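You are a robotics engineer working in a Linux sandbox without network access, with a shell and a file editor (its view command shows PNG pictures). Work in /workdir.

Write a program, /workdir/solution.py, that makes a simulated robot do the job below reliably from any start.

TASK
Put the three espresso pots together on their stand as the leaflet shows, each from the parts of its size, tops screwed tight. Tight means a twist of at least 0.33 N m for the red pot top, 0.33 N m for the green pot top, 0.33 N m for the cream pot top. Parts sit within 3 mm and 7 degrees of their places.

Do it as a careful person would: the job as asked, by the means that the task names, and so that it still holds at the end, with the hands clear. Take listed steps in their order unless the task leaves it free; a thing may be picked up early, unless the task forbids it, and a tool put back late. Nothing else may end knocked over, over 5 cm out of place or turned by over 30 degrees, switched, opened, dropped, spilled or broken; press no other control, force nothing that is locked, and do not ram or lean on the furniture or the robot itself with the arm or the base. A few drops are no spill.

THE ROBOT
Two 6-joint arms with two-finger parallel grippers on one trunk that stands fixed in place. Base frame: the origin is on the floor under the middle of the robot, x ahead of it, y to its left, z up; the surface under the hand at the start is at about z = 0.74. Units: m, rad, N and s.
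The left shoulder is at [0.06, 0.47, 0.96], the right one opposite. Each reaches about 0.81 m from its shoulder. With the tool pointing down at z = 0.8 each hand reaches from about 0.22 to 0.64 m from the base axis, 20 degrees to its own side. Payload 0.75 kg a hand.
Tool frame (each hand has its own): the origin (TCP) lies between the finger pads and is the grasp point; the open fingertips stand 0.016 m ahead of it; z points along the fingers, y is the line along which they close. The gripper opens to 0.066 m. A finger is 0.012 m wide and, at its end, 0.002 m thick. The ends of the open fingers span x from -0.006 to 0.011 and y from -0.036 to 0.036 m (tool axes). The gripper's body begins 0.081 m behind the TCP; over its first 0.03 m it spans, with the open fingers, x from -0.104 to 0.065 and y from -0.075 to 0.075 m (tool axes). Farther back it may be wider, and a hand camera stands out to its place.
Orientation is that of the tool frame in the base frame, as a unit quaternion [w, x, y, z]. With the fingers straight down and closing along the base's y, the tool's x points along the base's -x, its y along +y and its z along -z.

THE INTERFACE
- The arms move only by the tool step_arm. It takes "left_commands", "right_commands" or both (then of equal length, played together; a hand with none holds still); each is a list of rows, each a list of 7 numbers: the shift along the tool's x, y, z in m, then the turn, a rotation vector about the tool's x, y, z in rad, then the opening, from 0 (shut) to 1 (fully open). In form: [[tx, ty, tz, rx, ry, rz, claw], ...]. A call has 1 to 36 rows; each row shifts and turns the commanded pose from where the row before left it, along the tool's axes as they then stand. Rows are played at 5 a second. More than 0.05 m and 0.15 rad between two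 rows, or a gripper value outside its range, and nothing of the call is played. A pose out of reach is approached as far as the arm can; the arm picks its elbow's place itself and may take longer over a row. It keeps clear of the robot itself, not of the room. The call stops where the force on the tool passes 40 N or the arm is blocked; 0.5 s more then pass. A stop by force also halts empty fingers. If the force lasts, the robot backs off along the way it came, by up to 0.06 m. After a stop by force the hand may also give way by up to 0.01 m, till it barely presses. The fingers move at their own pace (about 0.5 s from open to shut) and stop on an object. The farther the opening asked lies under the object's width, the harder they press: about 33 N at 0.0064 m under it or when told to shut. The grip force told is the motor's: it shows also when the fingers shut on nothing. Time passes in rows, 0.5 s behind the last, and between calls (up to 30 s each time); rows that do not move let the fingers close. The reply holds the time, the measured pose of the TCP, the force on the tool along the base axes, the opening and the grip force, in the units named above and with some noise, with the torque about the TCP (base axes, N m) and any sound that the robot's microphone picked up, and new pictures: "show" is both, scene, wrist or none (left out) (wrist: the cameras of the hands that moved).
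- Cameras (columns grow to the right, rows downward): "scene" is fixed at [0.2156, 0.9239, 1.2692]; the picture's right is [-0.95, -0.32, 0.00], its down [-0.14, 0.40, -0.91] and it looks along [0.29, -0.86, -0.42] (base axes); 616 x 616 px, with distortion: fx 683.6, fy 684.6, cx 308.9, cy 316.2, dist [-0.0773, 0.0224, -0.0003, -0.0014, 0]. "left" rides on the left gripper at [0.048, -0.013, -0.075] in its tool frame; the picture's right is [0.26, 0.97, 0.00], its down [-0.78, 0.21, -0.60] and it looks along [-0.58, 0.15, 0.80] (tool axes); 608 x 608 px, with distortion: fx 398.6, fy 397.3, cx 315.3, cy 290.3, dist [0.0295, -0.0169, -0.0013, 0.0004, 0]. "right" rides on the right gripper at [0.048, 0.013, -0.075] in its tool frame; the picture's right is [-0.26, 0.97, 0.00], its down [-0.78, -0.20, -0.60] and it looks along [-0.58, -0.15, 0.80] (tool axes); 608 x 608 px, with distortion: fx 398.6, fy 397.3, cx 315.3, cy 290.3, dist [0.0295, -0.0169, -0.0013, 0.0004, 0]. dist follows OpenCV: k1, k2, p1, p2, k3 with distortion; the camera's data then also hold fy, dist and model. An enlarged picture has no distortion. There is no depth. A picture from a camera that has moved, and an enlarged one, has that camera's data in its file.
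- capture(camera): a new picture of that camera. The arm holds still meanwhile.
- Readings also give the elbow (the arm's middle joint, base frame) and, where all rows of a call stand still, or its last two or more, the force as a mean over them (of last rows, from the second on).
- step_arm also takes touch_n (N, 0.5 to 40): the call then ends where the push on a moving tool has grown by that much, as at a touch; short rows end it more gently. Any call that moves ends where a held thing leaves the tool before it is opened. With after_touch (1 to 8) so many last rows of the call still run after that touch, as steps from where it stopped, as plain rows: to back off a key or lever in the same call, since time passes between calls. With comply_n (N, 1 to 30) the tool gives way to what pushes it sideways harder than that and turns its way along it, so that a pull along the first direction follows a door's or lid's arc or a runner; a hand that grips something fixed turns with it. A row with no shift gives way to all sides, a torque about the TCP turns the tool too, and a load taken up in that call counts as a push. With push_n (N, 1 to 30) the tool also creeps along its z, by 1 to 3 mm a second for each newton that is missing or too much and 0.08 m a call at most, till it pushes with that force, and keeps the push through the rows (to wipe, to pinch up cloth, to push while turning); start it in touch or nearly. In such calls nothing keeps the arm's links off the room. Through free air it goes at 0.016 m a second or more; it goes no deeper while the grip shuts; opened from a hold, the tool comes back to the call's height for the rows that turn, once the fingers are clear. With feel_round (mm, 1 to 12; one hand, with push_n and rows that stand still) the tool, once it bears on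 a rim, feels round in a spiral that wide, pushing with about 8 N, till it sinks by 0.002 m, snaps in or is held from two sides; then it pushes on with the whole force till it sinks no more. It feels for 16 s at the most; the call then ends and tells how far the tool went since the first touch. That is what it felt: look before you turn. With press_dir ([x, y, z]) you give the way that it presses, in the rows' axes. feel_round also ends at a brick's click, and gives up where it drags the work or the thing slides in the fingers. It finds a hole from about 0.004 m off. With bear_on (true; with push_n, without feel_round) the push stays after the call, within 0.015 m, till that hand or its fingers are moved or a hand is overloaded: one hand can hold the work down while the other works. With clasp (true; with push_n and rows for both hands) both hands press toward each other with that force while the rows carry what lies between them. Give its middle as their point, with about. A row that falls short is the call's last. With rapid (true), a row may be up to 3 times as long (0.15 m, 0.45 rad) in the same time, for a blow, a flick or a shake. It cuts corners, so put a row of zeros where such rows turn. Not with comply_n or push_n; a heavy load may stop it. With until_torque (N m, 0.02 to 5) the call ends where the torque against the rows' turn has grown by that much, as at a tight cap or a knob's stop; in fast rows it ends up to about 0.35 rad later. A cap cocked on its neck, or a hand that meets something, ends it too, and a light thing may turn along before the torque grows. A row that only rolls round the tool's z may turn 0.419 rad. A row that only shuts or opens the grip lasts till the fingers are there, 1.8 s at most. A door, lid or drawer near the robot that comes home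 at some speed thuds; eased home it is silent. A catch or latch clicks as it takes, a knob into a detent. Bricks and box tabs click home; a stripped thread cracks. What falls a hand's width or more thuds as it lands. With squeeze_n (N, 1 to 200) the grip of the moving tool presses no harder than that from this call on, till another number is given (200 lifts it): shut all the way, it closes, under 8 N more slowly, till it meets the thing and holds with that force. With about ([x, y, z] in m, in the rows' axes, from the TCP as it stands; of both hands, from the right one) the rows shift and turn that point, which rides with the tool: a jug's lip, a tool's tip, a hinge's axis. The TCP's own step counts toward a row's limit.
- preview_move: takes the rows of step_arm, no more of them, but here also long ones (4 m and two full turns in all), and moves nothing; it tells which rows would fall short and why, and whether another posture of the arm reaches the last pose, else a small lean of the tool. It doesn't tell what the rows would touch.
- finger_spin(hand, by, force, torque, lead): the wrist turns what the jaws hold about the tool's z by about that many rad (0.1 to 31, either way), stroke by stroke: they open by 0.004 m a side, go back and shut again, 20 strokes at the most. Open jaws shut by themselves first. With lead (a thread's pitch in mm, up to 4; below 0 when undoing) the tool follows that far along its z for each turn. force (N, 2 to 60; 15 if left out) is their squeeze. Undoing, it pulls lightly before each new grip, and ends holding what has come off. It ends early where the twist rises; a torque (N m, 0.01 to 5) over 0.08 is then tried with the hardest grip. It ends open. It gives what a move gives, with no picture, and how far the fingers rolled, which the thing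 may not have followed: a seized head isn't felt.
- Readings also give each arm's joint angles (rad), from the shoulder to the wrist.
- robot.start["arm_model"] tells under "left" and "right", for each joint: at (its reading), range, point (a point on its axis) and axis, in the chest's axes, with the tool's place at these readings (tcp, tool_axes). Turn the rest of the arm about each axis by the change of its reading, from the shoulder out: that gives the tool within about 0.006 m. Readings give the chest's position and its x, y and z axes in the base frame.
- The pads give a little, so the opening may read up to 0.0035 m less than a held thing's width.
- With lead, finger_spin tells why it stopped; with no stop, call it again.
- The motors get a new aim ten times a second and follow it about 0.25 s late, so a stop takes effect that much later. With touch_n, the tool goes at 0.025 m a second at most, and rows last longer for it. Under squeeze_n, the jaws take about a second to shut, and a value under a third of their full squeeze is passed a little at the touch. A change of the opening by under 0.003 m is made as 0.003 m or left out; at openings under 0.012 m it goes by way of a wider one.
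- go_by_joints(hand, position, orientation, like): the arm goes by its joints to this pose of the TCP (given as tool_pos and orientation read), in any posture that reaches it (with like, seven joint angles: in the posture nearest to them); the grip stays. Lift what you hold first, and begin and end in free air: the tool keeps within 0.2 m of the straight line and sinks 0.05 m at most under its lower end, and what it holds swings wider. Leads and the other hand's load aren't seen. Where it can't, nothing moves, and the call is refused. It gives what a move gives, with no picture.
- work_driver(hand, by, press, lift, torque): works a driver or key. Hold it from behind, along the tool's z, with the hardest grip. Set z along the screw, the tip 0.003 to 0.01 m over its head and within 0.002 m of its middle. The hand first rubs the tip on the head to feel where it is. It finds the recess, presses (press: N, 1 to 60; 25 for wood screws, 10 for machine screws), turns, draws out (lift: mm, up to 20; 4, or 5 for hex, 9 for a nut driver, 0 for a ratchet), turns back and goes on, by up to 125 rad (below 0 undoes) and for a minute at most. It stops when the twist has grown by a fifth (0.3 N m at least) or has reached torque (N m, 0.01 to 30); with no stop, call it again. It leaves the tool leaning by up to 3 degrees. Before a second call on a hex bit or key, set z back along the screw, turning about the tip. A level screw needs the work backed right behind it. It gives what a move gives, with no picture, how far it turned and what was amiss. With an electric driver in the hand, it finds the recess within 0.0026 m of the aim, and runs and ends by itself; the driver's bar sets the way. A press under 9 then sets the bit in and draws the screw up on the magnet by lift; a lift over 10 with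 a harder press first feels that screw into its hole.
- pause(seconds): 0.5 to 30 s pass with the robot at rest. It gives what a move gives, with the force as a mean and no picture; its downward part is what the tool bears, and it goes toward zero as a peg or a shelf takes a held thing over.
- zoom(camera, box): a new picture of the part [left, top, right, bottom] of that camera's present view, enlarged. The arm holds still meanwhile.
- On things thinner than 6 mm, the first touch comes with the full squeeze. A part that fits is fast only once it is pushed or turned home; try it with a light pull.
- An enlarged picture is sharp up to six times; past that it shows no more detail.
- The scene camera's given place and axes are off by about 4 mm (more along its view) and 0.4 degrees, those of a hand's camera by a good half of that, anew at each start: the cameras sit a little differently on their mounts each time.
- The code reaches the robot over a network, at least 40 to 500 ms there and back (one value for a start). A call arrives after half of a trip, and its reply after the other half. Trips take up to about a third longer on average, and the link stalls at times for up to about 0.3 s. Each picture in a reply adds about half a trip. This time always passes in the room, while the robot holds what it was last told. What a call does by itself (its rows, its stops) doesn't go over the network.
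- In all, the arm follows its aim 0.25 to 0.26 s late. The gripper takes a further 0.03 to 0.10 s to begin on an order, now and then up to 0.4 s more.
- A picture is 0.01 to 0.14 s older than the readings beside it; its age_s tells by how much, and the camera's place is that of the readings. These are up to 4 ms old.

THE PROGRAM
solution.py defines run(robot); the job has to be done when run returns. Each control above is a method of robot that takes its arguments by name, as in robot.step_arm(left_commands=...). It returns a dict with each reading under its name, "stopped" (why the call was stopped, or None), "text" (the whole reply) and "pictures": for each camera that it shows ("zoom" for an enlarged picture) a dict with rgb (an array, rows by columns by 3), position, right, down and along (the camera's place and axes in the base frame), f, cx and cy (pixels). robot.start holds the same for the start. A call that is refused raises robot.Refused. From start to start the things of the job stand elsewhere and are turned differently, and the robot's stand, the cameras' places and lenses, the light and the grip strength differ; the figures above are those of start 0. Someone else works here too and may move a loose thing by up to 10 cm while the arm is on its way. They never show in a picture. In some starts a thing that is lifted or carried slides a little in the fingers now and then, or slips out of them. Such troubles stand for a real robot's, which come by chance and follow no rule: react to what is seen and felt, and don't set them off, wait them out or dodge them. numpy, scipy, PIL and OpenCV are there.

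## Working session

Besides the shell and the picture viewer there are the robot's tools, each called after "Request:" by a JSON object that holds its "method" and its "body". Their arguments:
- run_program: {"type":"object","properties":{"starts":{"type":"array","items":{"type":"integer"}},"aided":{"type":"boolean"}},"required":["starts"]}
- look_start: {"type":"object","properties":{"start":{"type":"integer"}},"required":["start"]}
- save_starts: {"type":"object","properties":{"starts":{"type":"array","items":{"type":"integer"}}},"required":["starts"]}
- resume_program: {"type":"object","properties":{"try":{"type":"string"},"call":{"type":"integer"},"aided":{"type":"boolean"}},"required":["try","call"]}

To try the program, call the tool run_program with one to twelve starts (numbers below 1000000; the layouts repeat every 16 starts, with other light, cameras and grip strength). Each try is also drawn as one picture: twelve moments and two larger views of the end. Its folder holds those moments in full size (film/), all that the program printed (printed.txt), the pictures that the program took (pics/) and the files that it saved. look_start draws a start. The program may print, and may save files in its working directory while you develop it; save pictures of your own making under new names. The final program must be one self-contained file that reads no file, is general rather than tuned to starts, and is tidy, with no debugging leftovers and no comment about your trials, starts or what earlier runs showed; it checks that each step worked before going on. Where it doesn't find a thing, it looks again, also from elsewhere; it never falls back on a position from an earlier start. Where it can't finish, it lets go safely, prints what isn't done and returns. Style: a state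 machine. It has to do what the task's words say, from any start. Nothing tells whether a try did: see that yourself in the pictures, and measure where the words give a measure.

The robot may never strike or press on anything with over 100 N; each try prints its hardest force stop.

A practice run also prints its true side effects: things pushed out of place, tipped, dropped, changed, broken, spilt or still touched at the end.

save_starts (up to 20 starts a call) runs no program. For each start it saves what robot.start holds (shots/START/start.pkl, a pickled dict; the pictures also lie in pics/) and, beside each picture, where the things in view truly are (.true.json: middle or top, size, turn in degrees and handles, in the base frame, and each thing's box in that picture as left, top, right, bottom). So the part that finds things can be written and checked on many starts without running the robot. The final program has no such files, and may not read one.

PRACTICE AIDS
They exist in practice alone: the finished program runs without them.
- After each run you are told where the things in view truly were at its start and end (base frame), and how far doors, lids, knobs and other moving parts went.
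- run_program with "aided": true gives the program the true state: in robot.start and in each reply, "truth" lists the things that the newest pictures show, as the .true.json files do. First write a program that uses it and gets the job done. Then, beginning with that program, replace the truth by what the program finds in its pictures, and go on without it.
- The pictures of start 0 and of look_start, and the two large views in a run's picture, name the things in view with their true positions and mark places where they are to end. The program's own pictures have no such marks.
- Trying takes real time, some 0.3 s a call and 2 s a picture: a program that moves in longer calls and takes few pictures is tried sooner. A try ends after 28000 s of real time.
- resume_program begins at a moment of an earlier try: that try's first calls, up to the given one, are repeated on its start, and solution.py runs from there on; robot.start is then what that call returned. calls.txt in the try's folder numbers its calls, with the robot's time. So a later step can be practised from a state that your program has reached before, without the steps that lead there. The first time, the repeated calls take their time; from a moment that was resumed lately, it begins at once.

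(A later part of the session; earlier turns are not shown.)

```bash
cd /workdir && cat src/45_search.py src/60_plan.py
```

```text
# ---------------------------------------------------------------- searching the table

class Plan:
    """A view redrawn as seen from straight above, where every level circle is a circle again."""

    SIZE, STEP = 512, 1.25 * MM
    WAVES = 2 * np.pi * (np.fft.fftfreq(SIZE, STEP)[None] + 1j * np.fft.fftfreq(SIZE, STEP)[:, None])
    WAVE_NUMBERS = np.linspace(0, np.abs(WAVES).max(), 2000)
    WAVE_INDEX = np.searchsorted(WAVE_NUMBERS, np.abs(WAVES[:, :SIZE // 2 + 1]) * 0.9999)

    def __init__(self, view, middle=None):
        self.view, self.eye = view, view.eye
        if middle is None:
            middle = view.eye + view.pose[:3, 2] * 0.85 * (TABLE - view.eye[2]) / view.pose[2, 2]
        self.corner = np.array(middle[:2]) - self.STEP * self.SIZE / 2
        x, y = np.meshgrid(*(self.corner[:, None] + self.STEP * np.arange(self.SIZE)))
        pixels = view.project(np.stack([x, y, 0 * x + TABLE], -1))
        picture = view.sample(pixels)
        self.shown = cv2.erode(view.shows(pixels).astype(np.float32), np.ones((5, 5)))
        slope = cv2.Sobel(picture, -1, 1, 0) + 1j * cv2.Sobel(picture, -1, 0, 1)
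        field = (slope ** 2).mean(2) * self.shown
        contrast = np.sqrt(np.abs(field)) + 1e-6
        faint = 4 * np.median(contrast[self.shown > 0]) + 8 if self.shown.any() else 1
        self.edges = field / contrast ** 2 * np.tanh(contrast / faint)
        blur = np.exp(-0.5 * (0.8 * MM * np.abs(self.WAVES)) ** 2 - 2j * np.angle(self.WAVES))
        self.spectrum = fft.rfft2(-fft.ifft2(fft.fft2(self.edges) * blur).real.astype(np.float32))

    def onto(self, area, picture, height):
        """A picture in this plan's pixels, carried over to the area's grid for things at a height."""
        gain = (self.eye[2] - TABLE) / (self.eye[2] - height)
        start = (self.eye[:2] + (area.corner - self.eye[:2]) * gain - self.corner) / self.STEP
        matrix = np.c_[np.eye(2) * gain * area.STEP / self.STEP, start]
        return cv2.warpAffine(picture, matrix, area.size, flags=cv2.INTER_LINEAR | cv2.WARP_INVERSE_MAP)

    def circles(self, area, radius, height):
        """How well a level circle is seen round each point of the area, from 0 to 1."""
        radius = radius * (self.eye[2] - TABLE) / (self.eye[2] - height)
        ring = special.jv(2, self.WAVE_NUMBERS * radius).astype(np.float32)[self.WAVE_INDEX]
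        return self.onto(area, fft.irfft2(self.spectrum * ring), height)

    def clutter(self, area, height):
        """How much there is round each point of the area of edges that run in all directions."""
        total, real, imaginary = (cv2.GaussianBlur(layer.astype(np.float32), (0, 0), 11 * MM / self.STEP)
                                  for layer in (np.abs(self.edges), self.edges.real, self.edges.imag))
        return self.onto(area, total - np.hypot(real, imaginary), height)


class Area:
    """A grid on a part of the table."""

    STEP = 1.5 * MM

    def __init__(self, low, high):
        self.corner = np.array(low[:2], float)
        self.size = tuple(((high[:2] - self.corner) / self.STEP).astype(int).tolist())

    def clear(self, score, parts):
        """Wipes out the score where these parts are."""
        for part in parts:
            place = (apply(part.pose, part.middle)[:2] - self.corner) / self.STEP
            cv2.circle(score, place.astype(int).tolist(), int((part.shape.radius + 8 * MM) / self.STEP), 0, -1)
        return score

    def peaks(self, score, count, apart=15 * MM):
        """The places of the highest peaks, each with its index into the score."""
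        width = 2 * int(apart / self.STEP) + 1
        rows, columns = np.nonzero((score == cv2.dilate(score, np.ones((width, width)))) & (score > 0.02))
        order = np.argsort(-score[rows, columns])[:count]
        return [(self.corner + self.STEP * np.array([c, r]), (r, c)) for r, c in zip(rows[order], columns[order])]


def find_stand(view, middle):
    """The fit of the stand, searched by its three rings round a point of the table; None if it isn't seen."""
    plan, area = Plan(view, middle), Area(middle - 0.3, middle + 0.3)
    rings = [sum(plan.circles(area, ring.radius - inset, TABLE + Stand.DECK + Ring.TOP - MM) for inset in (0, Ring.WALL))
             for ring in Stand.RINGS]
    rings = [cv2.GaussianBlur(np.maximum(ring, 0) ** 0.5, (0, 0), 1.0) for ring in rings]
    yaws = np.arange(0, 360, 2) * DEG
    best, best_yaw = np.zeros((2,) + rings[0].shape, np.float32)
    for yaw in yaws:
        seats = Stand.SEATS[:, :2] @ turn(Z, yaw)[:2, :2].T / area.STEP
        score = sum(cv2.warpAffine(ring, np.c_[np.eye(2), -seat], area.size) for ring, seat in zip(rings, seats))
        best_yaw[score > best] = yaw
        best = np.maximum(best, score)
    fits = [Fit(Stand(), shift(*place, TABLE) @ turn(Z, best_yaw[index]), [0.01, 0.01, 0.003, 0.005, 0.005, 0.05], [view],
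                np.array([6, 5, 4, 3, 3]) * MM) for place, index in area.peaks(best, 4, 5 * MM)]
    return max((fit for fit in fits if fit.support > 0.3), key=lambda fit: fit.support, default=None)


def best_views(part, pose, views, count):
    """The views that show most of the part, from the nearest."""
    points = apply(pose, part.shape.rings[:60:5, :3])
    shown = [view.shows(view.project(points)).mean() for view in views]
    worth = [share ** 2 * view.scale(pose[:3, 3]) * unit(view.eye - pose[:3, 3])[2] for share, view in zip(shown, views)]
    return [views[k] for k in np.argsort(worth)[::-1][:count] if shown[k] > 0.25]


def spun(part, pose, view, reach, hiders=()):
    """The pose slid, and turned about the part's axis, to where the view shows the part best."""
    spins = np.arange(-2, 2) * np.pi / 20 if part.shape.faceted[1] else [0]
    return max((slid(part.shape, pose @ turn(Z, spin), [view], reach, hiders) for spin in spins), key=lambda s: s[1])[0]


def judged(part, pose, views, hiders=(), reach=7 * MM):
    """The part's pose near this one, and by how much the views bear it out more than a find needs."""
    fits, colours = [], [np.zeros((0, 3))]
    for view in best_views(part, pose, views, 3):
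        fits.append(Fit(part.shape, spun(part, pose, view, reach, hiders), [0.006, 0.006, 0.004, 0.08, 0.08, 0.3], [view],
                        np.array([4, 3, 2, 1.5]) * MM, hiders))
        pixels = view.project(apply(fits[-1].pose, part.patch()))
        colours.append(view.sample(pixels)[view.shows(pixels)])
    colours = np.vstack(colours)
    if not len(colours):
        return pose, -1.0
    hits = np.array([fit.support * (fit.count + 10) for fit in fits])
    support = hits.sum() / (sum(fit.count for fit in fits) + 10 * len(fits))
    return fits[hits.argmax()].pose, support * part.likeness(colours, pose) - part.LEAST + 0.04 * lying(pose)


def leant(part, pose):
    """The pose tipped each way about the part's rim, as when it stands on the edge of a board."""
    pivots = pose @ shift(z=part.shape.rims[0][1] * MM) @ turn(Z, np.arange(6) * np.pi / 3)
    return pivots @ turn(Y, 12 * DEG) @ inverse(pivots) @ pose


def near(parts, pose, distance=0.12):
    return [part for part in parts if length(part.pose[:2, 3] - pose[:2, 3]) < distance]


class Search:
    """A search for parts in some views of an area."""

    def __init__(self, views, area):
        self.views, self.area, self.plans = views, area, [Plan(view) for view in views]

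    def pooled(self, scores, height):
        shown = sum(plan.onto(self.area, plan.shown, height) for plan in self.plans)
        return np.sqrt(sum(np.maximum(score, 0) ** 2 for score in scores) / (1 + shown))

    def judge(self, part, poses, known):
        return sorted((judged(part, pose, self.views, near(known, pose)) for pose in poses), key=lambda find: -find[1])

    def standing(self, part, known):
        """Finds at the places where the part's rims seem to show."""
        rims = [(radius * MM * (0.97 if part.shape.is_faceted(z * MM) else 1), z * MM) for radius, z, *_ in part.shape.rims[:2]]
        levels = TABLE + np.array(part.LIFTS) * MM
        scores = np.array([self.pooled((sum(plan.circles(self.area, radius, level + z) for radius, z in rims)
                                        for plan in self.plans), level + rims[0][1]) for level in levels])
        finds = self.judge(part, [shift(*place, levels[scores[:, row, column].argmax()]) for place, (row, column)
                                  in self.area.peaks(self.area.clear(scores.max(0), known), 16)], known)
        doubtful = [pose for pose, merit in finds[:2] if part.shape.faceted[1] and -0.15 < merit and finds[0][1] < 0.25]
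        return finds + [find for pose in doubtful for find in self.judge(part, leant(part, pose), known)]

    def toppled(self, part, known):
        """Finds of the part, not upright, at the places where something is unaccounted for."""
        level, found = TABLE + 20 * MM, []
        score = self.area.clear(self.pooled((plan.clutter(self.area, level) for plan in self.plans), level), known)
        for place, _ in self.area.peaks(score, 16, 20 * MM):
            for resting in part.restings():
                poses = shift(*place, TABLE + 2 * MM) @ turn(Z, np.arange(24) * np.pi / 12) @ resting
                for view in best_views(part, poses[0], self.views, 2):
                    found += sorted((slid(part.shape, pose, [view], 20 * MM) for pose in poses), key=lambda s: -s[1])[:2]
        return self.judge(part, [pose for pose, _ in sorted(found, key=lambda s: -s[1])[:16]], known)

    def find(self, wanted, known):
        """Gives a pose to each wanted part that is seen, the surest first. Returns the others."""
        wanted, known = list(wanted), list(known)
        for method in (self.standing, self.toppled):
            finds = [(merit, part, pose) for part in wanted for pose, merit in method(part, known)]
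            for merit, part, pose in sorted(finds, key=lambda find: -find[0]):
                if merit > 0 and part in wanted and not any(part.clashes(pose, other) for other in known):
                    part.pose = part.oriented(part.levelled(pose), best_views(part, pose, self.views, 3))
                    wanted.remove(part)
                    known.append(part)
        return wanted


def find_leaflet(views, stand):
    """The leaflet's pose behind the stand; None if it isn't seen."""
    poses = shift(0.71, stand[1, 3], TABLE) @ turn(Z, np.arange(-20, 21, 4) * DEG)
    start = max((slid(Leaflet(), pose, views, 0.13) for pose in poses), key=lambda s: s[1])[0]
    fit = Fit(Leaflet(), start, [0.02, 0.02, 0.002, 0.005, 0.005, 0.1], views, np.array([10, 7, 5, 3, 2]) * MM)
    return fit.pose if fit.support > 0.5 else None


def redness(view, points):
    """How red the view is at those of the points that it shows."""
    pixels = view.project(points)
    colours = view.sample(pixels)[view.shows(pixels)] + 1
    return np.log(colours[:, 0] / colours[:, 1])


def bare_spots(views):
    """Places on the bare table, which is greener than the boards on it; the easiest to reach first."""
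    places = np.array(sorted(itertools.product(np.arange(0.31, 0.66, 0.02), np.arange(-0.5, 0.51, 0.02), [TABLE]),
                             key=lambda place: abs(place[Y]) + 0.5 * abs(place[X] - 0.4)))
    limits = {hand: 0.08 + np.percentile(np.hstack([redness(view, places) for view in views if view.hand is hand]), 15)
              for hand in {view.hand for view in views}}
    patch = np.vstack([ring_edge(radius * MM, 0, count=radius)[:, :3] for radius in (6, 14, 22, 30, 38, 46)])
    found = []
    for place in places:
        steepest = sorted(views, key=lambda view: length(view.eye[:2] - place[:2]))[:6]
        greens = [redness(view, place + patch) < limits[view.hand] for view in steepest]
        shares = [green.mean() for green in greens if len(green) > 0.9 * len(patch)]
        found += [shift(*place)] if shares and min(shares) > 0.97 else []
    return found


# ---------------------------------------------------------------- close looks

FINE = np.array([2.5, 1.5, 1, 0.6, 0.5]) * MM


def examined(part, view, hiders=()):
    """The best fit of a loose part round where it is thought to be."""
    def best(poses):
        return max((Fit(part.shape, spun(part, pose, view, 14 * MM, hiders), [0.005, 0.005, 0.004, 0.08, 0.08, 0.3], [view],
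                        FINE, hiders) for pose in poses), key=lambda fit: fit.support)

    if lying(part.pose):
        middle = shift(*apply(part.pose, part.middle))
        return best(middle @ turn(Z, np.arange(24) * np.pi / 12) @ inverse(middle) @ part.pose)
    fit = best(shift(z=rise * MM) @ part.pose for rise in (0, -5, 5, 10))
    if fit.support < 0.7:
        fit = max(fit, best(leant(part, part.levelled(fit.pose))), key=lambda fit: fit.support)
    return fit


def held_fit(part, view, tool):
    """The best fit of a part in the fingers, where it may have slid or swung."""
    def best(poses):
        return max((Fit(part.shape, pose, part.PLAY, [view], np.r_[3 * MM, FINE], axes=tool[:3, :3]) for pose in poses),
                   key=lambda fit: fit.support)

    fit, pads = best([part.pose]), tool @ shift(*Fingers.TIP) @ shift(z=-part.bite)
    if fit.support < part.LEAST + 0.1:
        moves = [shift(x * MM, 0, z * MM) @ turn(Y, swing * DEG)
                 for x, z, swing in itertools.product((-4, 0, 4), (0, 4), (-24, -12, 0, 12, 24))]
        other = best(pads @ np.array(moves) @ inverse(pads) @ part.pose)
        fit = other if other.support > fit.support + 0.05 else fit
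    return fit


def seat_fit(seat, view, hiders):
    """The fit of something that stands firm and is known to a few millimetres."""
    return Fit(seat.shape, seat.pose, [0.003, 0.003, 0.001, 0.002, 0.002, 0.05], [view], FINE[1:], hiders,
               start=slid(seat.shape, seat.pose, [view], 4 * MM, hiders)[0])


# ---------------------------------------------------------------- planning

Transfer = namedtuple("Transfer", "cost hand grasp place final")
Strokes = namedtuple("Strokes", "cost hand heading lean half")


def box_points(*spans):
    """Points on the faces of a box given in mm."""
    axes = [np.linspace(low, high, int((high - low) / 28) + 2) for low, high in spans]
    return np.array([point for point in itertools.product(*axes) if any(map(tuple.__contains__, spans, point))]) * MM


class Room:
    """Where everything is, and how well a hand can work there."""

    WALL, TALLEST, DETOUR = 0.88, TABLE + 85 * MM, 1.8
    BODY = np.vstack([box_points((-24, 30), (-76, 76), (-104, -72)), box_points((45, 65), (-26, 26), (-92, -67)),
                      box_points((-110, -45), (-30, 30), (-142, -92)), box_points((-38, 36), (-38, 38), (-220, -125))])

    def __init__(self):
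        self.stand, self.seats, self.leaflet, self.bare = None, [], None, []
        self.parts = {(kind, size): kind(size) for kind in STEPS + (Cup,) for size in range(3)}

    def known(self, *without):
        return [part for part in self.parts.values() if part.pose is not None and part not in without]

    def pot(self, size):
        """The parts of a pot that are in their places, from the bottom up."""
        return [self.parts[kind, size] for kind in STEPS if self.parts[kind, size].placed]

    def set_stand(self, pose):
        self.stand = pose
        self.seats = [Body(ring, pose @ shift(*seat)) for ring, seat in zip(Stand.RINGS, Stand.SEATS)]

    def seat_of(self, part):
        return self.parts[part.RESTS_ON, part.size] if part.RESTS_ON else self.seats[part.size]

    def place_of(self, part):
        """Where a part belongs: upright, on the axis of what takes it."""
        seat = self.seat_of(part)
        return shift(*apply(seat.pose, [0, 0, seat.shape.height])) @ shift(z=part.level) @ turn(Z, yaw_of(seat.pose))

    def clearance(self, points, without=()):
        """The least distance from each set of points to the wall, the leaflet and the parts."""
        least = (self.WALL - points[..., X]).min(-1)
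        if self.leaflet is not None:
            x, y, z = np.moveaxis(apply(inverse(self.leaflet @ Leaflet.FACE), points), -1, 0)
            least = np.minimum(least, np.max([-x, np.abs(y) - Leaflet.HALF_WIDTH, z - Leaflet.HEIGHT], 0).min(-1))
        for part in self.known(*without):
            close = (length(points - part.pose[:3, 3]) < 0.14).any(-1)
            if close.any():
                least[close] = np.minimum(least[close], part.distance(points[close]).min(-1))
        return least

    def hand_clearance(self, poses, opening, touched=(), floor=BOARD):
        """The clearance of a hand at each pose. The fingers may be near the touched parts and the floor."""
        fingers, body = apply(poses, Fingers(opening).points()), apply(poses, self.BODY)
        least = np.min([self.clearance(fingers, touched) + 3 * MM, self.clearance(body), body[..., Z].min(-1) - BOARD], 0)
        return np.where(fingers[..., Z].min(-1) < floor, -1, least)

    def effort(self, hand, poses, opening, touched=(), floor=BOARD):
        """How awkward each pose is for a hand: stretched, near a joint's end, or near things. Infinite if impossible."""
        q = hand.joints(np.stack([poses, shift(z=30 * MM) @ poses]))
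        margin, cost = hand.margin(q).min(0), np.full(len(poses), np.inf)
        able = margin > 0.04
        if able.any():
            gap = self.hand_clearance(poses[able], opening, touched, floor)
            cost[able] = (3 * np.maximum(1.3 - q[0, able, 2], 0) ** 2 + 2 * np.maximum(0.25 - margin[able], 0)
                          + 0.03 * length(q[0, able, 3::2])
                          + np.where(gap > 4 * MM, np.maximum(1 - gap / (16 * MM), 0), np.inf))
        return cost

    def taking(self, hand, part, pose, grasps):
        """The effort of each grasp (in the part's frame) of a part at a pose."""
        touched = [part] + [other for other in self.pot(part.size) if length(other.pose[:2, 3] - pose[:2, 3]) < 20 * MM]
        return self.effort(hand, pose @ grasps, part.width + 14 * MM, touched, min(part.lowest(pose) - 2 * MM, BOARD + 8 * MM))

    def putting(self, hand, part, place, grasp, spins):
        """The least effort of bringing a part, held by a grasp, to a place, and the place turned accordingly."""
        places = place @ turn(Z, spins)
        cost = self.taking(hand, part, place, turn(Z, spins) @ grasp)
        return cost.min(), places[cost.argmin()]

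    def transfer(self, hand, part, pose, place, final, spins):
        """The easiest way for a hand to take a part from a pose to a place."""
        best, weight = Transfer(np.inf, hand, None, None, final), 1.5 if final else 1
        for pitch in sorted(part.PITCHES, key=abs):
            awkward = part.AWKWARD * pitch ** 2 + 0.2 * max(-pitch, 0)
            for grasps in part.grasps(pitch) if awkward < best.cost else ():
                cost = awkward + self.taking(hand, part, pose, grasps)
                if cost.min() < best.cost:
                    further, turned = self.putting(hand, part, place, grasps[cost.argmin()], spins)
                    if cost.min() + weight * further < best.cost:
                        best = Transfer(cost.min() + weight * further, hand, grasps[cost.argmin()], turned, final)
        return best

    def spots(self, part):
        """Free places, on the stand's deck or the bare table, at which a part can be set down on its way."""
        rings = np.array([ring.radius for ring in Stand.RINGS])
        found = [self.stand @ shift(*spot) for spot in Stand.SPOTS
                 if not lying(part.pose) and (length(Stand.SEATS - spot) - rings).min() > part.shape.radius + 2 * MM]
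        found = [pose for pose in found if not near(self.known(part), pose, 60 * MM)]
        for pose in self.bare:
            if len(found) < 8 and all(length(pose[:2, 3] - other[:2, 3]) > 0.07 for other in found):
                found += [] if near(self.known(part), pose, 0.11) else [pose]
        return found

    def route(self, hands, part):
        """The next transfer of a part: to its place or, where that is much easier, to a spot for a new grip."""
        place = self.place_of(part)
        best = min((self.transfer(hand, part, part.pose, place, True, part.SPINS) for hand in hands), key=lambda way: way.cost)
        stops = [(spot, part.SPINS) for spot in self.spots(part)]
        if lying(part.pose):
            stops += [(spot @ turn(Z, spin) @ part.restings()[0], [0]) for spot, _ in stops[:4] for spin in SPINS[::2]]
        for stop, spins in stops if best.cost > self.DETOUR + 0.5 else ():
            way = min((self.transfer(hand, part, part.pose, stop, False, spins) for hand in hands), key=lambda way: way.cost)
            for hand in hands if way.cost + self.DETOUR < best.cost else ():
                cost = way.cost + self.DETOUR + self.transfer(hand, part, way.place, place, True, part.SPINS).cost
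                best = way._replace(cost=cost) if cost < best.cost else best
        return best

    def strokes(self, hands, top):
        """The easiest way to turn a top with the fingers spread inside its rim."""
        ways = []
        for hand, lean, aside in itertools.product(hands, np.arange(0, 0.9, 0.05), (0, -0.2, 0.2)):
            way = Strokes(0, hand, hand.heading_to(top.pose[:3, 3]) + aside, lean, np.clip(0.2 / (lean + 0.01), 0.42, 0.9))
            cost = self.effort(hand, top.spread(way, np.linspace(-1, 1, 5)), top.span, self.pot(top.size))
            ways.append(way._replace(cost=cost.max() + 0.6 * lean ** 2 + abs(aside)))
        return min(ways, key=lambda way: way.cost)

    def pinch(self, hands, boiler, way):
        """The easiest hand and tool pose for a pinch of a boiler's neck that closes along a way."""
        found = []
        for hand, pitch in itertools.product(hands, np.arange(-4, 10) / 10):
            poses = shift(z=5.5 * MM) @ boiler.pose @ boiler.grasps(pitch)[0]
            cost = self.effort(hand, poses, FULL_OPENING, self.pot(boiler.size))
            cost += pitch ** 2 + 4 * (1 - np.abs(poses[:, :2, Y] @ way))
            found.append((cost.min(), hand, poses[cost.argmin()]))
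        return min(found, key=lambda one: one[0])[1:]

    def vantage(self, hand, pose, thing, hiders=()):
        """A tool pose a little above this one, from which the camera sees much of a thing."""
        offsets = np.array(list(itertools.product((-50, -25, 0, 25, 50), (-50, -25, 0, 25, 50), (20, 45, 70)))) * MM
        poses = np.array([shift(*offset) for offset in offsets]) @ pose
        points = np.vstack([hand.points(), self.BODY])
        gaps = np.minimum(*(self.clearance(apply(ends, points), [hand.load]) for ends in (poses, (poses + pose) / 2)))
        able = (hand.margin(hand.joints(poses)) > 0.02) & (gaps > min(gaps.max(), 8 * MM) - MM)
        view, best, most = hand.view_of(hand.lens), shift(z=20 * MM) @ pose, 0
        for tool, offset in zip(poses[able], offsets[able]):
            view.pose = tool @ hand.mount
            load = [Body(hand.load.shape, tool @ hand.load_pose)] if hand.load else []
            worth = len(Outline(thing.shape, thing.pose, view, load + list(hiders)).local) * (1 - 3 * length(offset))
            best, most = (tool, worth) if worth > most else (best, most)
        return best

    def path(self, hand, pose):
        """The lowest joint path to a pose that keeps clear of what is known, and above what may be unknown."""
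        shares = np.linspace(0, 1, 41)[:, None]
        line = hand.q + (hand.joints(pose) - hand.q) * np.clip(1.4 * shares - 0.2, 0, 1)
        hump = np.clip(4 * np.minimum(shares, 1 - shares), 0, 1)
        points, best, least = np.vstack([hand.points(), self.BODY]), None, np.inf
        for lift, fold in sorted(itertools.product(np.arange(8) / 10, (0, 0.25, 0.5)), key=sum):
            path = np.clip(line + hump * [0, -lift - fold / 2, fold, 0, -fold / 2, 0], *JOINT_RANGE)
            poses = hand.pose(path)
            swept, tools = apply(poses, points), poses[:, :3, 3]
            gaps = np.stack([self.clearance(swept, [hand.load]), swept[..., Z].min(-1) - self.TALLEST])
            wanted = np.minimum(*(gaps[:, [end]] - 2 * MM + 0.3 * length(tools - tools[end]) for end in (0, -1)))
            lack = (np.minimum(wanted, 35 * MM) - gaps).max()
            best, least = (path, lack) if lack < least else (best, least)
            if least <= 0:
                break
        return np.vstack([hand.q, best])
```

```bash
cd /workdir && cat src/70_job.py; cat dev.py; cat build.sh
```

```text
# ---------------------------------------------------------------- the job

def sighting_pose(hand, target, distance, heading, lean, twist=np.eye(4)):
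    """A tool pose that faces a target, leant no more than it needs to be; None if there is none."""
    for more in np.arange(0, 1.15, 0.05):
        pose = hand.facing(target, distance, tool_down(heading, lean + more) @ twist)
        pose[Z, 3] = max(pose[Z, 3], TABLE + 0.13)
        if hand.margin(hand.joints(pose)) > 0.1:
            return pose
    return None


def way_out(pose):
    """The way nearest to straight up along which open fingers leave what is between them."""
    return unit(np.array([0, 0, 1.0]) - pose[Z, Y] * pose[:3, Y])


class Job:
    """The state machine. Each state is a method that does one step, checks it, and names the next state."""

    PATIENCE = 8
    SIGHTINGS = [(0.33, 0, 0, 0), (0.25, 0.1, -1, 0), (0.22, 0.4, -2.2, 0), (0.22, 0.35, 0, 0.3), (0.22, 0.8, 0, 0),
                 (0.22, 0.35, 0, -0.3), (0.25, 0.1, 1, 0), (0.22, 0.4, 2.2, 0)]
    SURVEY = np.array([(0.32, 0.08), (0.32, 0.3), (0.32, 0.54), (0.48, 0.44), (0.48, 0.18), (0.62, 0.08), (0.62, 0.32),
                       (0.62, 0.56), (0.76, 0.44), (0.76, 0.2)])
    CORNERS = np.array([(0.255, -0.72), (0.86, 0.66)])
    THREAD_PITCH, THREAD_DEPTH, TIGHT = 3 * MM, 6 * MM, 0.33

    def __init__(self, robot):
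        self.robot, self.room = robot, Room()
        self.hands = [Hand(robot, side) for side in ("left", "right")]
        self.steps = [self.room.parts[kind, size] for kind in STEPS for size in range(3)]
        self.state, self.setbacks = "calibrate", 0
        self.hand, self.part, self.way = self.hands[0], None, None
        self.looks, self.offset = 0, np.zeros(6)
        self.span, self.turned, self.twists = 0.0, 0.0, []

    def step(self):
        try:
            self.state = getattr(self, self.state)()
        except (Trouble, self.robot.Refused) as trouble:
            print(f"In state {self.state}: {trouble}")
            (self.part or self).setbacks += 1
            self.state = {"recover": "finish", "finish": None}.get(self.state, "recover")

    # ------------------------------------------------------------ helpers

    def park(self, hand):
        if not hand.parked:
            hand.open_to(FULL_OPENING)
            hand.follow(self.room.path(hand, shift(0.3, -0.47 * hand.mirror, 1.03) @ tool_down(0)))
            hand.parked = True

    def travel(self, hand, pose):
        """Takes a hand through free air to a pose, with the other one out of its way."""
        self.park(self.hands[hand is self.hands[0]])
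        self.hand, hand.parked = hand, False
        hand.follow(self.room.path(hand, pose), rest=1)

    def overlook(self, places, distance, aside=0.0):
        """Views from above of some places on the table, each by the hand on that side."""
        views = []
        for place in sorted(places, key=lambda place: (place[Y] < 0) != (self.hand.side == "right")):
            hand, target = self.hands[int(place[Y] < 0)], np.r_[place[:2], TABLE]
            pose = sighting_pose(hand, target, distance, 0.6 * hand.heading_to(target) + aside * hand.mirror, -0.25)
            if pose is not None:
                hand.open_to(FULL_OPENING)
                self.travel(hand, pose)
                views.append(hand.look())
        return views

    def search(self, views, low, high):
        """Looks in the views for all parts that have no pose."""
        for view in views:
            view.cover([apply(self.room.leaflet, Leaflet.CORNERS)])
        wanted = [part for part in self.room.parts.values() if part.pose is None and (part in self.steps or not self.part)]
        area = Area(np.maximum(low, self.CORNERS[0]), np.minimum(high, self.CORNERS[1]))
        Search(views, area).find(wanted, self.room.known())

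    def look_at(self, part):
        return self.hand.look(apply(part.pose, [0, 0, part.shape.height * 0.6]), part.shape.radius + 28 * MM)

    def examine(self, part, view):
        """Measures a loose part anew. False if it isn't there."""
        fit = examined(part, view, near(self.room.known(part), part.pose, 70 * MM))
        found = fit.support > part.LEAST - 0.05 and part.lowest(fit.pose) > TABLE - 7 * MM
        if found:
            part.pose = part.oriented(fit.pose, [view])
        return found

    def measure_seat(self, view):
        """Measures what takes the part anew, and with it the rest of that pot. False if too little of it is seen."""
        seat, pot = self.room.seat_of(self.part), self.room.pot(self.part.size)
        fit = seat_fit(seat, view, [other for other in near(self.room.known(), seat.pose, 0.2) if other is not seat])
        if fit.support > 0.3:
            move = fit.pose @ inverse(seat.pose)
            for thing in {seat, *pot} - {self.part}:
                thing.pose = move @ thing.pose
        return fit.support > 0.3

    def measure_load(self):
        """Measures how the part lies in the fingers, and turns its place to suit."""
        hand, part = self.hand, self.part
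        part.pose = hand.pose() @ hand.load_pose
        fit = held_fit(part, self.look_at(part), hand.pose())
        if fit.support < 0.25:
            raise Trouble(f"the {part.name} is not seen in the fingers")
        part.pose, hand.load_pose = fit.pose, inverse(hand.pose()) @ fit.pose

    def delivery(self):
        """The tool pose that has the held part at its place."""
        place = self.way.place
        if self.way.final:
            place = self.room.place_of(self.part)
            place = place @ turn(Z, self.part.SPINS[np.abs(wrapped(self.part.SPINS + yaw_of(place) - yaw_of(self.way.place))).argmin()])
        return place @ inverse(self.hand.load_pose)

    def reach(self, pose, point, height):
        """Brings the open fingers down round something from a height."""
        hand, above = self.hand, shift(*height * way_out(pose)) @ pose
        hand.glide(above, speed=0.4)
        hand.settle(above, point, across=1 * MM, along=2.5 * MM, tries=5)
        hand.glide(pose, speed=0.15)
        hand.settle(pose, point, across=1 * MM, along=0.8 * MM, tries=5)

    def shut(self, squeeze):
        """Shuts the fingers; a part that shifts between them as they close may stop the call."""
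        try:
            self.hand.grip(0, squeeze_n=squeeze)
        except Trouble:
            self.hand.grip(0)

    def let_go(self):
        hand = self.hand
        hand.load = None
        hand.grip(max(hand.opening + 8 * MM, 13 * MM))
        hand.withdraw(30 * MM * way_out(hand.pose()), speed=0.3)

    def holds(self):
        return self.hand.opening > max(1.5 * MM, 0.5 * self.part.width)

    # ------------------------------------------------------------ getting to know the room

    def calibrate(self):
        """Finds the stand, and learns from sightings of it how the arms and cameras truly sit."""
        for hand in self.hands:
            hand.synchronise()
            self.park(hand)
            hand.find_mount(self.robot.capture(camera=hand.side)["pictures"][hand.side])
        middle, picture = np.array([0.5, 0, TABLE]), self.robot.capture(camera="scene")["pictures"]["scene"]
        fit = find_stand(View(picture, camera_pose(picture)), middle)
        fit = fit or next(filter(None, (find_stand(view, middle) for view in self.overlook([(0.5, 0.1), (0.5, -0.1)], 0.42))), None)
        if fit is None:
            raise Trouble("the stand is not seen")
        calibration = Calibration(self.hands, shift(*fit.pose[:2, 3], TABLE) @ turn(Z, yaw_of(fit.pose)))
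        for hand, (distance, lean, roll, side) in itertools.product(self.hands, self.SIGHTINGS):
            target = calibration.stand[:3, 3]
            pose = sighting_pose(hand, target, distance, hand.heading_to(target), lean, turn(X, side) @ turn(Z, roll))
            if pose is not None:
                self.travel(hand, pose)
                view = hand.look()
                start = slid(Stand(), calibration.stand, [view], 0.03 if hand.sightings else 0.06)[0]
                fit = Fit(Stand(), start, [0.02] * 3 + [0.06] * 3, [view], np.array([10, 7, 5, 3, 2, 1.5]) * MM)
                if fit.support > 0.45:
                    calibration.add(view, fit)
                    calibration.solve()
        if min(len(hand.sightings) for hand in self.hands) < 4:
            raise Trouble("the stand was not seen from enough sides")
        self.room.set_stand(calibration.stand)
        return "survey"

    def survey(self):
        """Looks over the whole table for the leaflet and the loose parts; again from elsewhere if one is missing."""
        room, views = self.room, []
        for part in self.steps:
            part.pose = part.pose if part.placed else None
        for offset, distance, aside in (((0, 0), 0.42, 0), ((0.03, 0.05), 0.36, 0.7)):
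            views += self.overlook([*(self.SURVEY + offset), *((self.SURVEY + offset) * [1, -1])], distance, aside)
            room.leaflet = find_leaflet(views, room.stand) if room.leaflet is None else room.leaflet
            if room.leaflet is not None:
                self.search(views, *self.CORNERS)
                if all(part.pose is not None for part in self.steps):
                    break
        if room.leaflet is None:
            raise Trouble("the leaflet is not seen")
        for size in range(3):
            cup, basket = room.parts[Cup, size], room.parts[Basket, size]
            if cup.pose is None and basket.pose is not None and not basket.placed and not lying(basket.pose):
                cup.pose = shift(*basket.pose[:2, 3], BOARD) if basket.pose[Z, 3] > TABLE + 5 * MM else None
        room.bare = bare_spots(views)
        return "choose"

    def locate(self):
        """Looks for a part round the place where it was last, and then everywhere."""
        place, self.part.pose = self.part.pose[:2, 3], None
        self.part.setbacks += 1
        views = self.overlook(place + np.array([(-0.06, 0), (0.03, 0.07), (0.03, -0.07)]), 0.33)
        if views:
            self.search(views, place - 0.2, place + 0.2)
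        return "choose"

    # ------------------------------------------------------------ moving a part

    def choose(self):
        """Takes the leaflet's next step, for the pots that have not been given up."""
        lost = {part.size for part in self.steps if part.setbacks > self.PATIENCE}
        due = [part for part in self.steps if part.size not in lost and not (part.placed and part.tight)]
        if not due:
            return "finish"
        self.part, self.looks = due[0], 0
        if self.part.pose is None:
            self.part.setbacks += self.PATIENCE // 2
            return "survey"
        if self.part.placed:
            return "enter"
        self.way = self.room.route(self.hands, self.part)
        if self.way.cost == np.inf:
            print(f"No hand can take the {self.part.name} where it is seen.")
            return "locate"
        return "approach"

    def approach(self):
        """Measures the part from close by, with the hand turned as it will take it."""
        part, hand = self.part, self.way.hand
        hand.open_to(part.width + 14 * MM)
        pose = part.pose @ self.way.grasp
        self.travel(hand, self.room.vantage(hand, shift(*part.over() * way_out(pose)) @ pose, part))
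        if not self.examine(part, self.look_at(part)):
            print(f"The {part.name} is not where it was.")
            return "locate"
        part.pose, self.looks = part.levelled(part.pose), self.looks + 1
        self.way = self.room.route(self.hands if self.looks < 3 else [hand], part)
        if self.way.cost == np.inf:
            raise Trouble(f"no hand can take the {part.name}")
        turned = length(between(hand.pose(), part.pose @ self.way.grasp)[3:])
        return "approach" if self.looks < 4 and (self.way.hand is not hand or turned > 0.4) else "take"

    def take(self):
        """Grips the part, checks its width, and lifts it."""
        part, hand = self.part, self.hand
        self.reach(part.pose @ self.way.grasp, Fingers.TIP, part.over())
        self.shut(part.SQUEEZE)
        if not self.holds() or abs(hand.opening - part.width) > 3.5 * MM:
            raise Trouble(f"the fingers did not close on the {part.name} as they should")
        pads = Fingers.TIP - [0, 0, part.bite]
        hand.load, hand.load_pose = part, inverse(hand.pose()) @ part.pose
        hand.load_pose[Y, 3] -= apply(hand.load_pose @ self.way.grasp, pads)[Y]
        hand.withdraw([0, 0, 20 * MM], speed=0.3)
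        hand.withdraw([0, 0, 30 * MM], speed=0.7)
        return "carry"

    def carry(self):
        """Brings the part over its place, and measures both from there."""
        part, hand, room = self.part, self.hand, self.room
        pose = shift(z=part.hover()) @ self.delivery()
        seat = room.seat_of(part)
        others = [other for other in room.pot(part.size) if other is not seat]
        self.travel(hand, room.vantage(hand, pose, seat, others) if self.way.final else shift(z=20 * MM) @ pose)
        if not self.holds():
            raise Trouble(f"the {part.name} has slipped out")
        self.measure_load()
        if self.way.final and not self.measure_seat(self.look_at(seat)):
            raise Trouble(f"the place of the {part.name} is not seen")
        return "lower"

    def lower(self):
        """Lines the part up over its place, lowers it until it is borne, and lets go."""
        part, hand = self.part, self.hand
        hand.glide(shift(z=part.hover()) @ self.delivery(), shift(z=part.ENTRY * MM + 3 * MM) @ self.delivery(), speed=0.3, rest=1)
        self.measure_load()
        pose, point = self.delivery(), hand.load_pose[:3, 3]
        hand.settle(shift(z=part.ENTRY * MM) @ pose, point, across=0.5 * MM, along=2 * MM)
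        hand.sink(shift(z=part.STOP * MM if self.way.final else -1 * MM) @ pose, point)
        part.pose = pose @ hand.load_pose
        self.let_go()
        return "verify" if self.way.final else "choose"

    def verify(self):
        """Checks that the part sits in its place."""
        part, hand, room = self.part, self.hand, self.room
        self.travel(hand, room.vantage(hand, shift(z=-15 * MM) @ hand.pose(), part, room.pot(part.size)))
        view = self.look_at(part)
        if not self.examine(part, view):
            print(f"The {part.name} is not in its place.")
            return "locate"
        self.measure_seat(view)
        self.offset = between(room.place_of(part), part.pose)
        if length(self.offset[:2]) < 2 * MM and self.offset[Z] < 2 * MM and tilt_of(part.pose) < 3 * DEG:
            part.pose, part.placed = part.levelled(part.pose), True
            return "choose"
        print(f"The {part.name} does not sit well.")
        part.setbacks += 1
        flat = isinstance(part, (Gasket, Disc)) and length(self.offset[:3]) < 8 * MM
        return "centre" if flat and part.setbacks <= self.PATIENCE else "choose"

    def centre(self):
        """Nudges a gasket or disc home by a light pinch of the boiler's neck."""
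        boiler = self.room.parts[Boiler, self.part.size]
        hand, pose = self.room.pinch([self.hand], boiler, unit(self.offset[:2]))
        hand.open_to(FULL_OPENING)
        self.travel(hand, shift(z=35 * MM) @ pose)
        self.reach(pose, Fingers.TIP, 18 * MM)
        self.shut(6)
        self.let_go()
        return "verify"

    # ------------------------------------------------------------ screwing a top

    def enter(self):
        """Puts the fingers into the top, and spreads them to feel its width."""
        top = self.part
        self.way = self.room.strokes(self.hands, top)
        if self.way.cost == np.inf:
            raise Trouble(f"no hand can turn the {top.name}")
        hand, hub = self.way.hand, top.hub(self.way.lean)
        hand.open_to(max(top.span - 20 * MM, 15 * MM))
        self.travel(hand, self.room.vantage(hand, shift(z=25 * MM) @ top.spread(self.way, 1), top))
        if not self.examine(top, self.look_at(top)):
            top.placed = False
            return "locate"
        top.pose = top.levelled(top.pose)
        self.reach(top.spread(self.way, 1), hub, 25 * MM)
        hand.grip(top.span + 8 * MM, rest=2, squeeze_n=200)
        self.span, self.turned, self.twists = hand.opening - 1 * MM, 0.0, []
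        return "stroke"

    def stroke(self):
        """Turns the top by one stroke while pressing the pot onto the stand, and feels the twist."""
        top, hand, way = self.part, self.hand, self.way
        hub, arc = top.hub(way.lean), hand.joints(top.spread(way, np.linspace(1, -1, 9)))
        push = 14 if self.turned < 10 else 24
        hand.press(arc[0], hub, (0, 0, 4, 8), self.span - 2 * MM)
        hand.press(arc[0], hub, (12, push), self.span + 4 * MM)
        hand.follow(arc, speed=0.6, rest=1, point=hub, push=push)
        self.twists.append(hand.reply[hand.side + "_wrist_torque"][Z])
        hand.press(arc[-1], hub, (8, 0), self.span - 2 * MM)
        hand.grip(max(self.span - 19 * MM, 14 * MM), rest=1)
        if self.turned * self.THREAD_PITCH / (2 * np.pi) < self.THREAD_DEPTH:
            top.pose = shift(z=-way.half * self.THREAD_PITCH / np.pi) @ top.pose
        self.turned += 2 * way.half
        rises = np.array(self.twists) - np.median(self.twists[:int(4 / way.half)])
        if (rises[-3:] > self.TIGHT).sum() >= 2 or self.turned > 22:
            return "leave"
        hand.follow(np.vstack([hand.q, arc[::-1]]), rest=1)
        hand.settle(top.spread(way, 1), hub, across=1 * MM, along=2 * MM, tries=2)
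        return "stroke"

    def leave(self):
        """Takes the fingers out, and checks that the top has gone down its thread."""
        top, hand = self.part, self.hand
        hand.withdraw([0, 0, 35 * MM])
        self.travel(hand, self.room.vantage(hand, shift(z=-15 * MM) @ hand.pose(), top))
        view = self.look_at(top)
        if not self.examine(top, view):
            raise Trouble(f"the {top.name} is not seen")
        self.measure_seat(view)
        self.offset = between(self.room.place_of(top), top.pose)
        top.pose, top.tight = top.levelled(top.pose), True
        return "choose"

    # ------------------------------------------------------------ setbacks, and the end

    def recover(self):
        """Frees the hand after a setback, keeping hold of a part if it still can go on with it."""
        hand, part = self.hand, self.part
        hand.read(self.robot.pause(seconds=1))
        hand.synchronise()
        if hand.load and self.holds():
            hand.withdraw([0, 0, 20 * MM])
            if part.setbacks <= self.PATIENCE:
                return "carry"
        if hand.load and not self.holds():
            part.pose, hand.load = hand.pose() @ hand.load_pose, None
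            hand.withdraw([0, 0, 30 * MM])
            return "locate"
        if part is None:
            return "finish" if self.setbacks > 2 else "calibrate" if self.room.stand is None else "survey"
        self.let_go()
        return "choose"

    def finish(self):
        """Takes the hands clear, and tells what is not done."""
        for part in self.steps:
            if not (part.placed and part.tight):
                print(f"Not done: the {part.name} is not {'tight' if part.placed else 'in its place'}.")
        for hand in sorted(self.hands, key=lambda hand: hand is not self.hand):
            self.park(hand)


def run(robot):
    job = Job(robot)
    while job.state:
        job.step()


import json as _json, pickle as _pickle, time as _time, traceback as _tb
np.set_printoptions(precision=4, suppress=True, linewidth=200)
SZ={'small':0,'medium':1,'large':2,'red':0,'green':1,'cream':2}
class Rec:
    """dev wrapper: logs calls and saves pictures under the call number"""
    def __init__(s, robot, n=0):
        s.robot=robot; s.n=n; s.start=robot.start; s.Refused=robot.Refused; s.log=open('log.jsonl','w'); s.truth={}
        s.note(robot.start)
    def note(s,r):
        for t in r.get('truth',[]) or []:
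            w=t['name'].split()
            s.truth[(w[-1],SZ.get(w[0]))]=dict(t,n=s.n)
    def __getattr__(s,name):
        def call(**kw):
            s.n+=1
            r=getattr(s.robot,name)(**kw); s.note(r)
            d={k:v for k,v in r.items() if k not in('pictures','text','chest axes','chest position')}
            d.update(n=s.n,call=name,kw={k:(len(v) if 'commands' in k else v) for k,v in kw.items()})
            extra=[l for l in r.get('text','').split('\n') if l and not l.startswith(('left','right','chest','time'))]
            if name not in('capture','zoom') and extra: d['text']=extra
            s.log.write(_json.dumps(d,default=str)+'\n'); s.log.flush()
            return r
        return call
def dump(name,obj): _pickle.dump(obj,open(name+'.pkl','wb'))
def savepic(robot,pic,name,**extra):
    d=dict(pic,**extra); d['rgb']=cv2.imencode('.png',pic['rgb'][...,::-1],[cv2.IMWRITE_PNG_COMPRESSION,1])[1].tobytes()
    dump('p%04d_%s'%(robot.n,name),d)
def mm(v): return np.round(np.asarray(v)*1e3,1).tolist()
def say(*a):
    with open('dev.txt','a') as f: print(*a,file=f)
_send=Arm.send
def _logged(self,aims,**o):
    q0=self.q.copy()
    try: return _send(self,aims,**o)
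    finally:
        with open('lag.jsonl','a') as f: f.write(_json.dumps([self.robot.n,self.side,len(aims),q0.tolist(),self.q.tolist(),self.aim.tolist(),0,self.rising.tolist(),self.opening])+'\n')
Arm.send=_logged
_view_of=Hand.view_of
def _saved(self,p):
    v=_view_of(self,p); v.n=self.robot.n
    if p is not self.lens: savepic(self.robot,p,self.side,side=self.side,q=self.q,opening=self.opening,pose=v.pose,tool=self.pose())
    return v
Hand.view_of=_saved
class _P(_pickle.Pickler):
    def persistent_id(s,o):
        if isinstance(o,Rec): return 'robot'
        if isinstance(o,type) and globals().get(o.__name__) is o: return 'cls:'+o.__name__ if o.__module__==Job.__module__ or o in(Transfer,Strokes) else None
        if isinstance(o,np.ndarray) and o.shape==(608,608,3): return 'blank'
def checkpoint(robot,state,name=''):
    _P(open('ck%04d%s.pkl'%(robot.n,name),'wb')).dump((robot.n,robot.truth,state))
def restore(robot,path):
    class U(_pickle.Unpickler):
        def persistent_load(s,i): return robot if i=='robot' else np.zeros((608,608,3),np.uint8) if i=='blank' else globals()[i[4:]]
    robot.n,robot.truth,state=U(open('/workdir/runs/'+path,'rb')).load(); return state
def scenezoom(robot,at,r,name='scene'):
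    p=robot.scene; v=View(p,camera_pose(p)); half=int(np.clip(r*v.scale(np.array(at)),51,300)); c,w=np.clip(v.project(np.array(at)),half,v.size-half).astype(int).tolist()
    Z_=robot.zoom(camera='scene',box=[c-half,w-half,c+half,w+half])['pictures']['zoom']
    cv2.imwrite('z%04d_%s.png'%(robot.n,name),Z_['rgb'][...,::-1])
_inch=Arm.inch
def _inch2(self,step,point,scale):
    a=apply(self.pose(),point); q=self.aim.copy(); _inch(self,step,point,scale)
    with open('inch.txt','a') as f: print(self.robot.n,'want',mm(step[:3]),'got',mm(apply(self.pose(),point)-a),'dq',mm(self.aim-q),self.reply[self.side+'_force'],file=f)
Arm.inch=_inch2
_settle=Arm.settle
def _settle2(self,pose,point=(0,0,0),**k):
    n=self.robot.n; ok=_settle(self,pose,point,**k)
    if not ok and k.get('tries')!=2: say('      unsettled',n,self.robot.n,mm(self.miss(pose,point)))
    return ok
Arm.settle=_settle2
_sink=Arm.sink
def _sink2(self,pose,point,**k):
    n=self.robot.n; left=_sink(self,pose,point,**k); say('      sink',n,self.robot.n,mm(-self.miss(pose,point)[:3]),'q',np.round(self.q,2)); return left
Arm.sink=_sink2
def _fitlog(name):
    f0=globals()[name]
    def f(part,view,*a):
        before=part.pose.copy(); fit=f0(part,view,*a); nm=getattr(part,'name','ring')
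        say('     ',name,getattr(view,'n',0),nm,'n%d sup %.2f'%(fit.count,fit.support),mm(between(before,fit.pose)[:3]),'tilt %.1f'%(tilt_of(fit.pose)/DEG))
        with open('fits.pkl','ab') as o: _pickle.dump((getattr(view,'n',0),name,nm,before,fit.pose,fit.support,[(x.local) for x in fit.outlines]),o)
        return fit
    globals()[name]=f
for _n in('examined','held_fit','seat_fit'): _fitlog(_n)
def _true_offset(robot,job,part):
    T=robot.truth; k=(type(part).__name__.lower(),part.size)
    if k not in T: return ''
    t=T[k]; seat=job.room.seat_of(part)
    if part.RESTS_ON:
        u=T.get((part.RESTS_ON.__name__.lower(),part.size))
        if u is None: return ''
        ref=np.array(u['centre'])+[0,0,seat.shape.height/2+part.level]
    else:
        u=T['stand',None]; ref=apply(shift(*u['centre'][:2],TABLE)@turn(Z,u['yaw']*DEG),Stand.SEATS[part.size])
    return 'TRUE %s tilt %s yaw %s (%d)'%(mm(np.array(t['centre'])-[0,0,part.shape.height/2]-ref),t.get('tilt'),t.get('yaw'),t['n']-robot.n)
RESUME=None; STOP_AT=None; HOOK=None
def run(robot):
    robot=Rec(robot); robot.scene=robot.start['pictures'].get('scene')
    job=restore(robot,RESUME) if RESUME else Job(robot)
    if HOOK and HOOK(job): return
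    last=None
    while job.state:
        state,t0=job.state,_time.process_time()
        if state!='stroke' or last!='stroke': checkpoint(robot,job,'_'+state)
        if STOP_AT and STOP_AT(job): break
        if state in('approach','enter'):
            w=job.way; say(robot.n,'==',state,job.part.name,*(('%s cost %.2f final %s pitch %.2f'%(w.hand.side,w.cost,w.final,np.arccos(-w.grasp[2,2])),'at',mm(job.part.pose[:3,3])) if state=='approach' else ()))
        elif state not in('choose','stroke'): say(robot.n,' ',state)
        try: job.step()
        except Exception: _tb.print_exc(); say(_tb.format_exc()); break
        last=state; dt=_time.process_time()-t0
        if dt>8: say('      cpu %.0f s'%dt)
        if job.state in('recover','locate'): say('      !!',job.state,job.hand.reply.get('stopped'),'open',mm(job.hand.opening))
        if state=='take' and job.hand.load: say('      open',mm(job.hand.opening),'of',mm(job.part.width))
        if state=='enter': say('      way',job.way.hand.side,np.round([job.way.cost,job.way.lean,job.way.half],2),'span',mm(job.span),'of',mm(job.part.span),'q',np.round(job.hand.q,2))
        if state=='stroke' and job.state!='stroke': say('      twists',job.twists,'turned %.1f'%job.turned)
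        if state in('verify','leave') and job.part.pose is not None: say('      offset',mm(job.offset[:3]),job.state,job.part.placed,_true_offset(robot,job,job.part))
        if state=='survey': say('      missing',[p.name for p in job.room.parts.values() if p.pose is None],'bare',len(job.room.bare))
    checkpoint(robot,job,'_end')
#!/bin/bash
# build.sh [extra files]: solution.py = src/* + extras
cd /workdir; cat src/*.py "$@" > solution.py; cat src/*.py > lib.py; python3 -m py_compile solution.py
```

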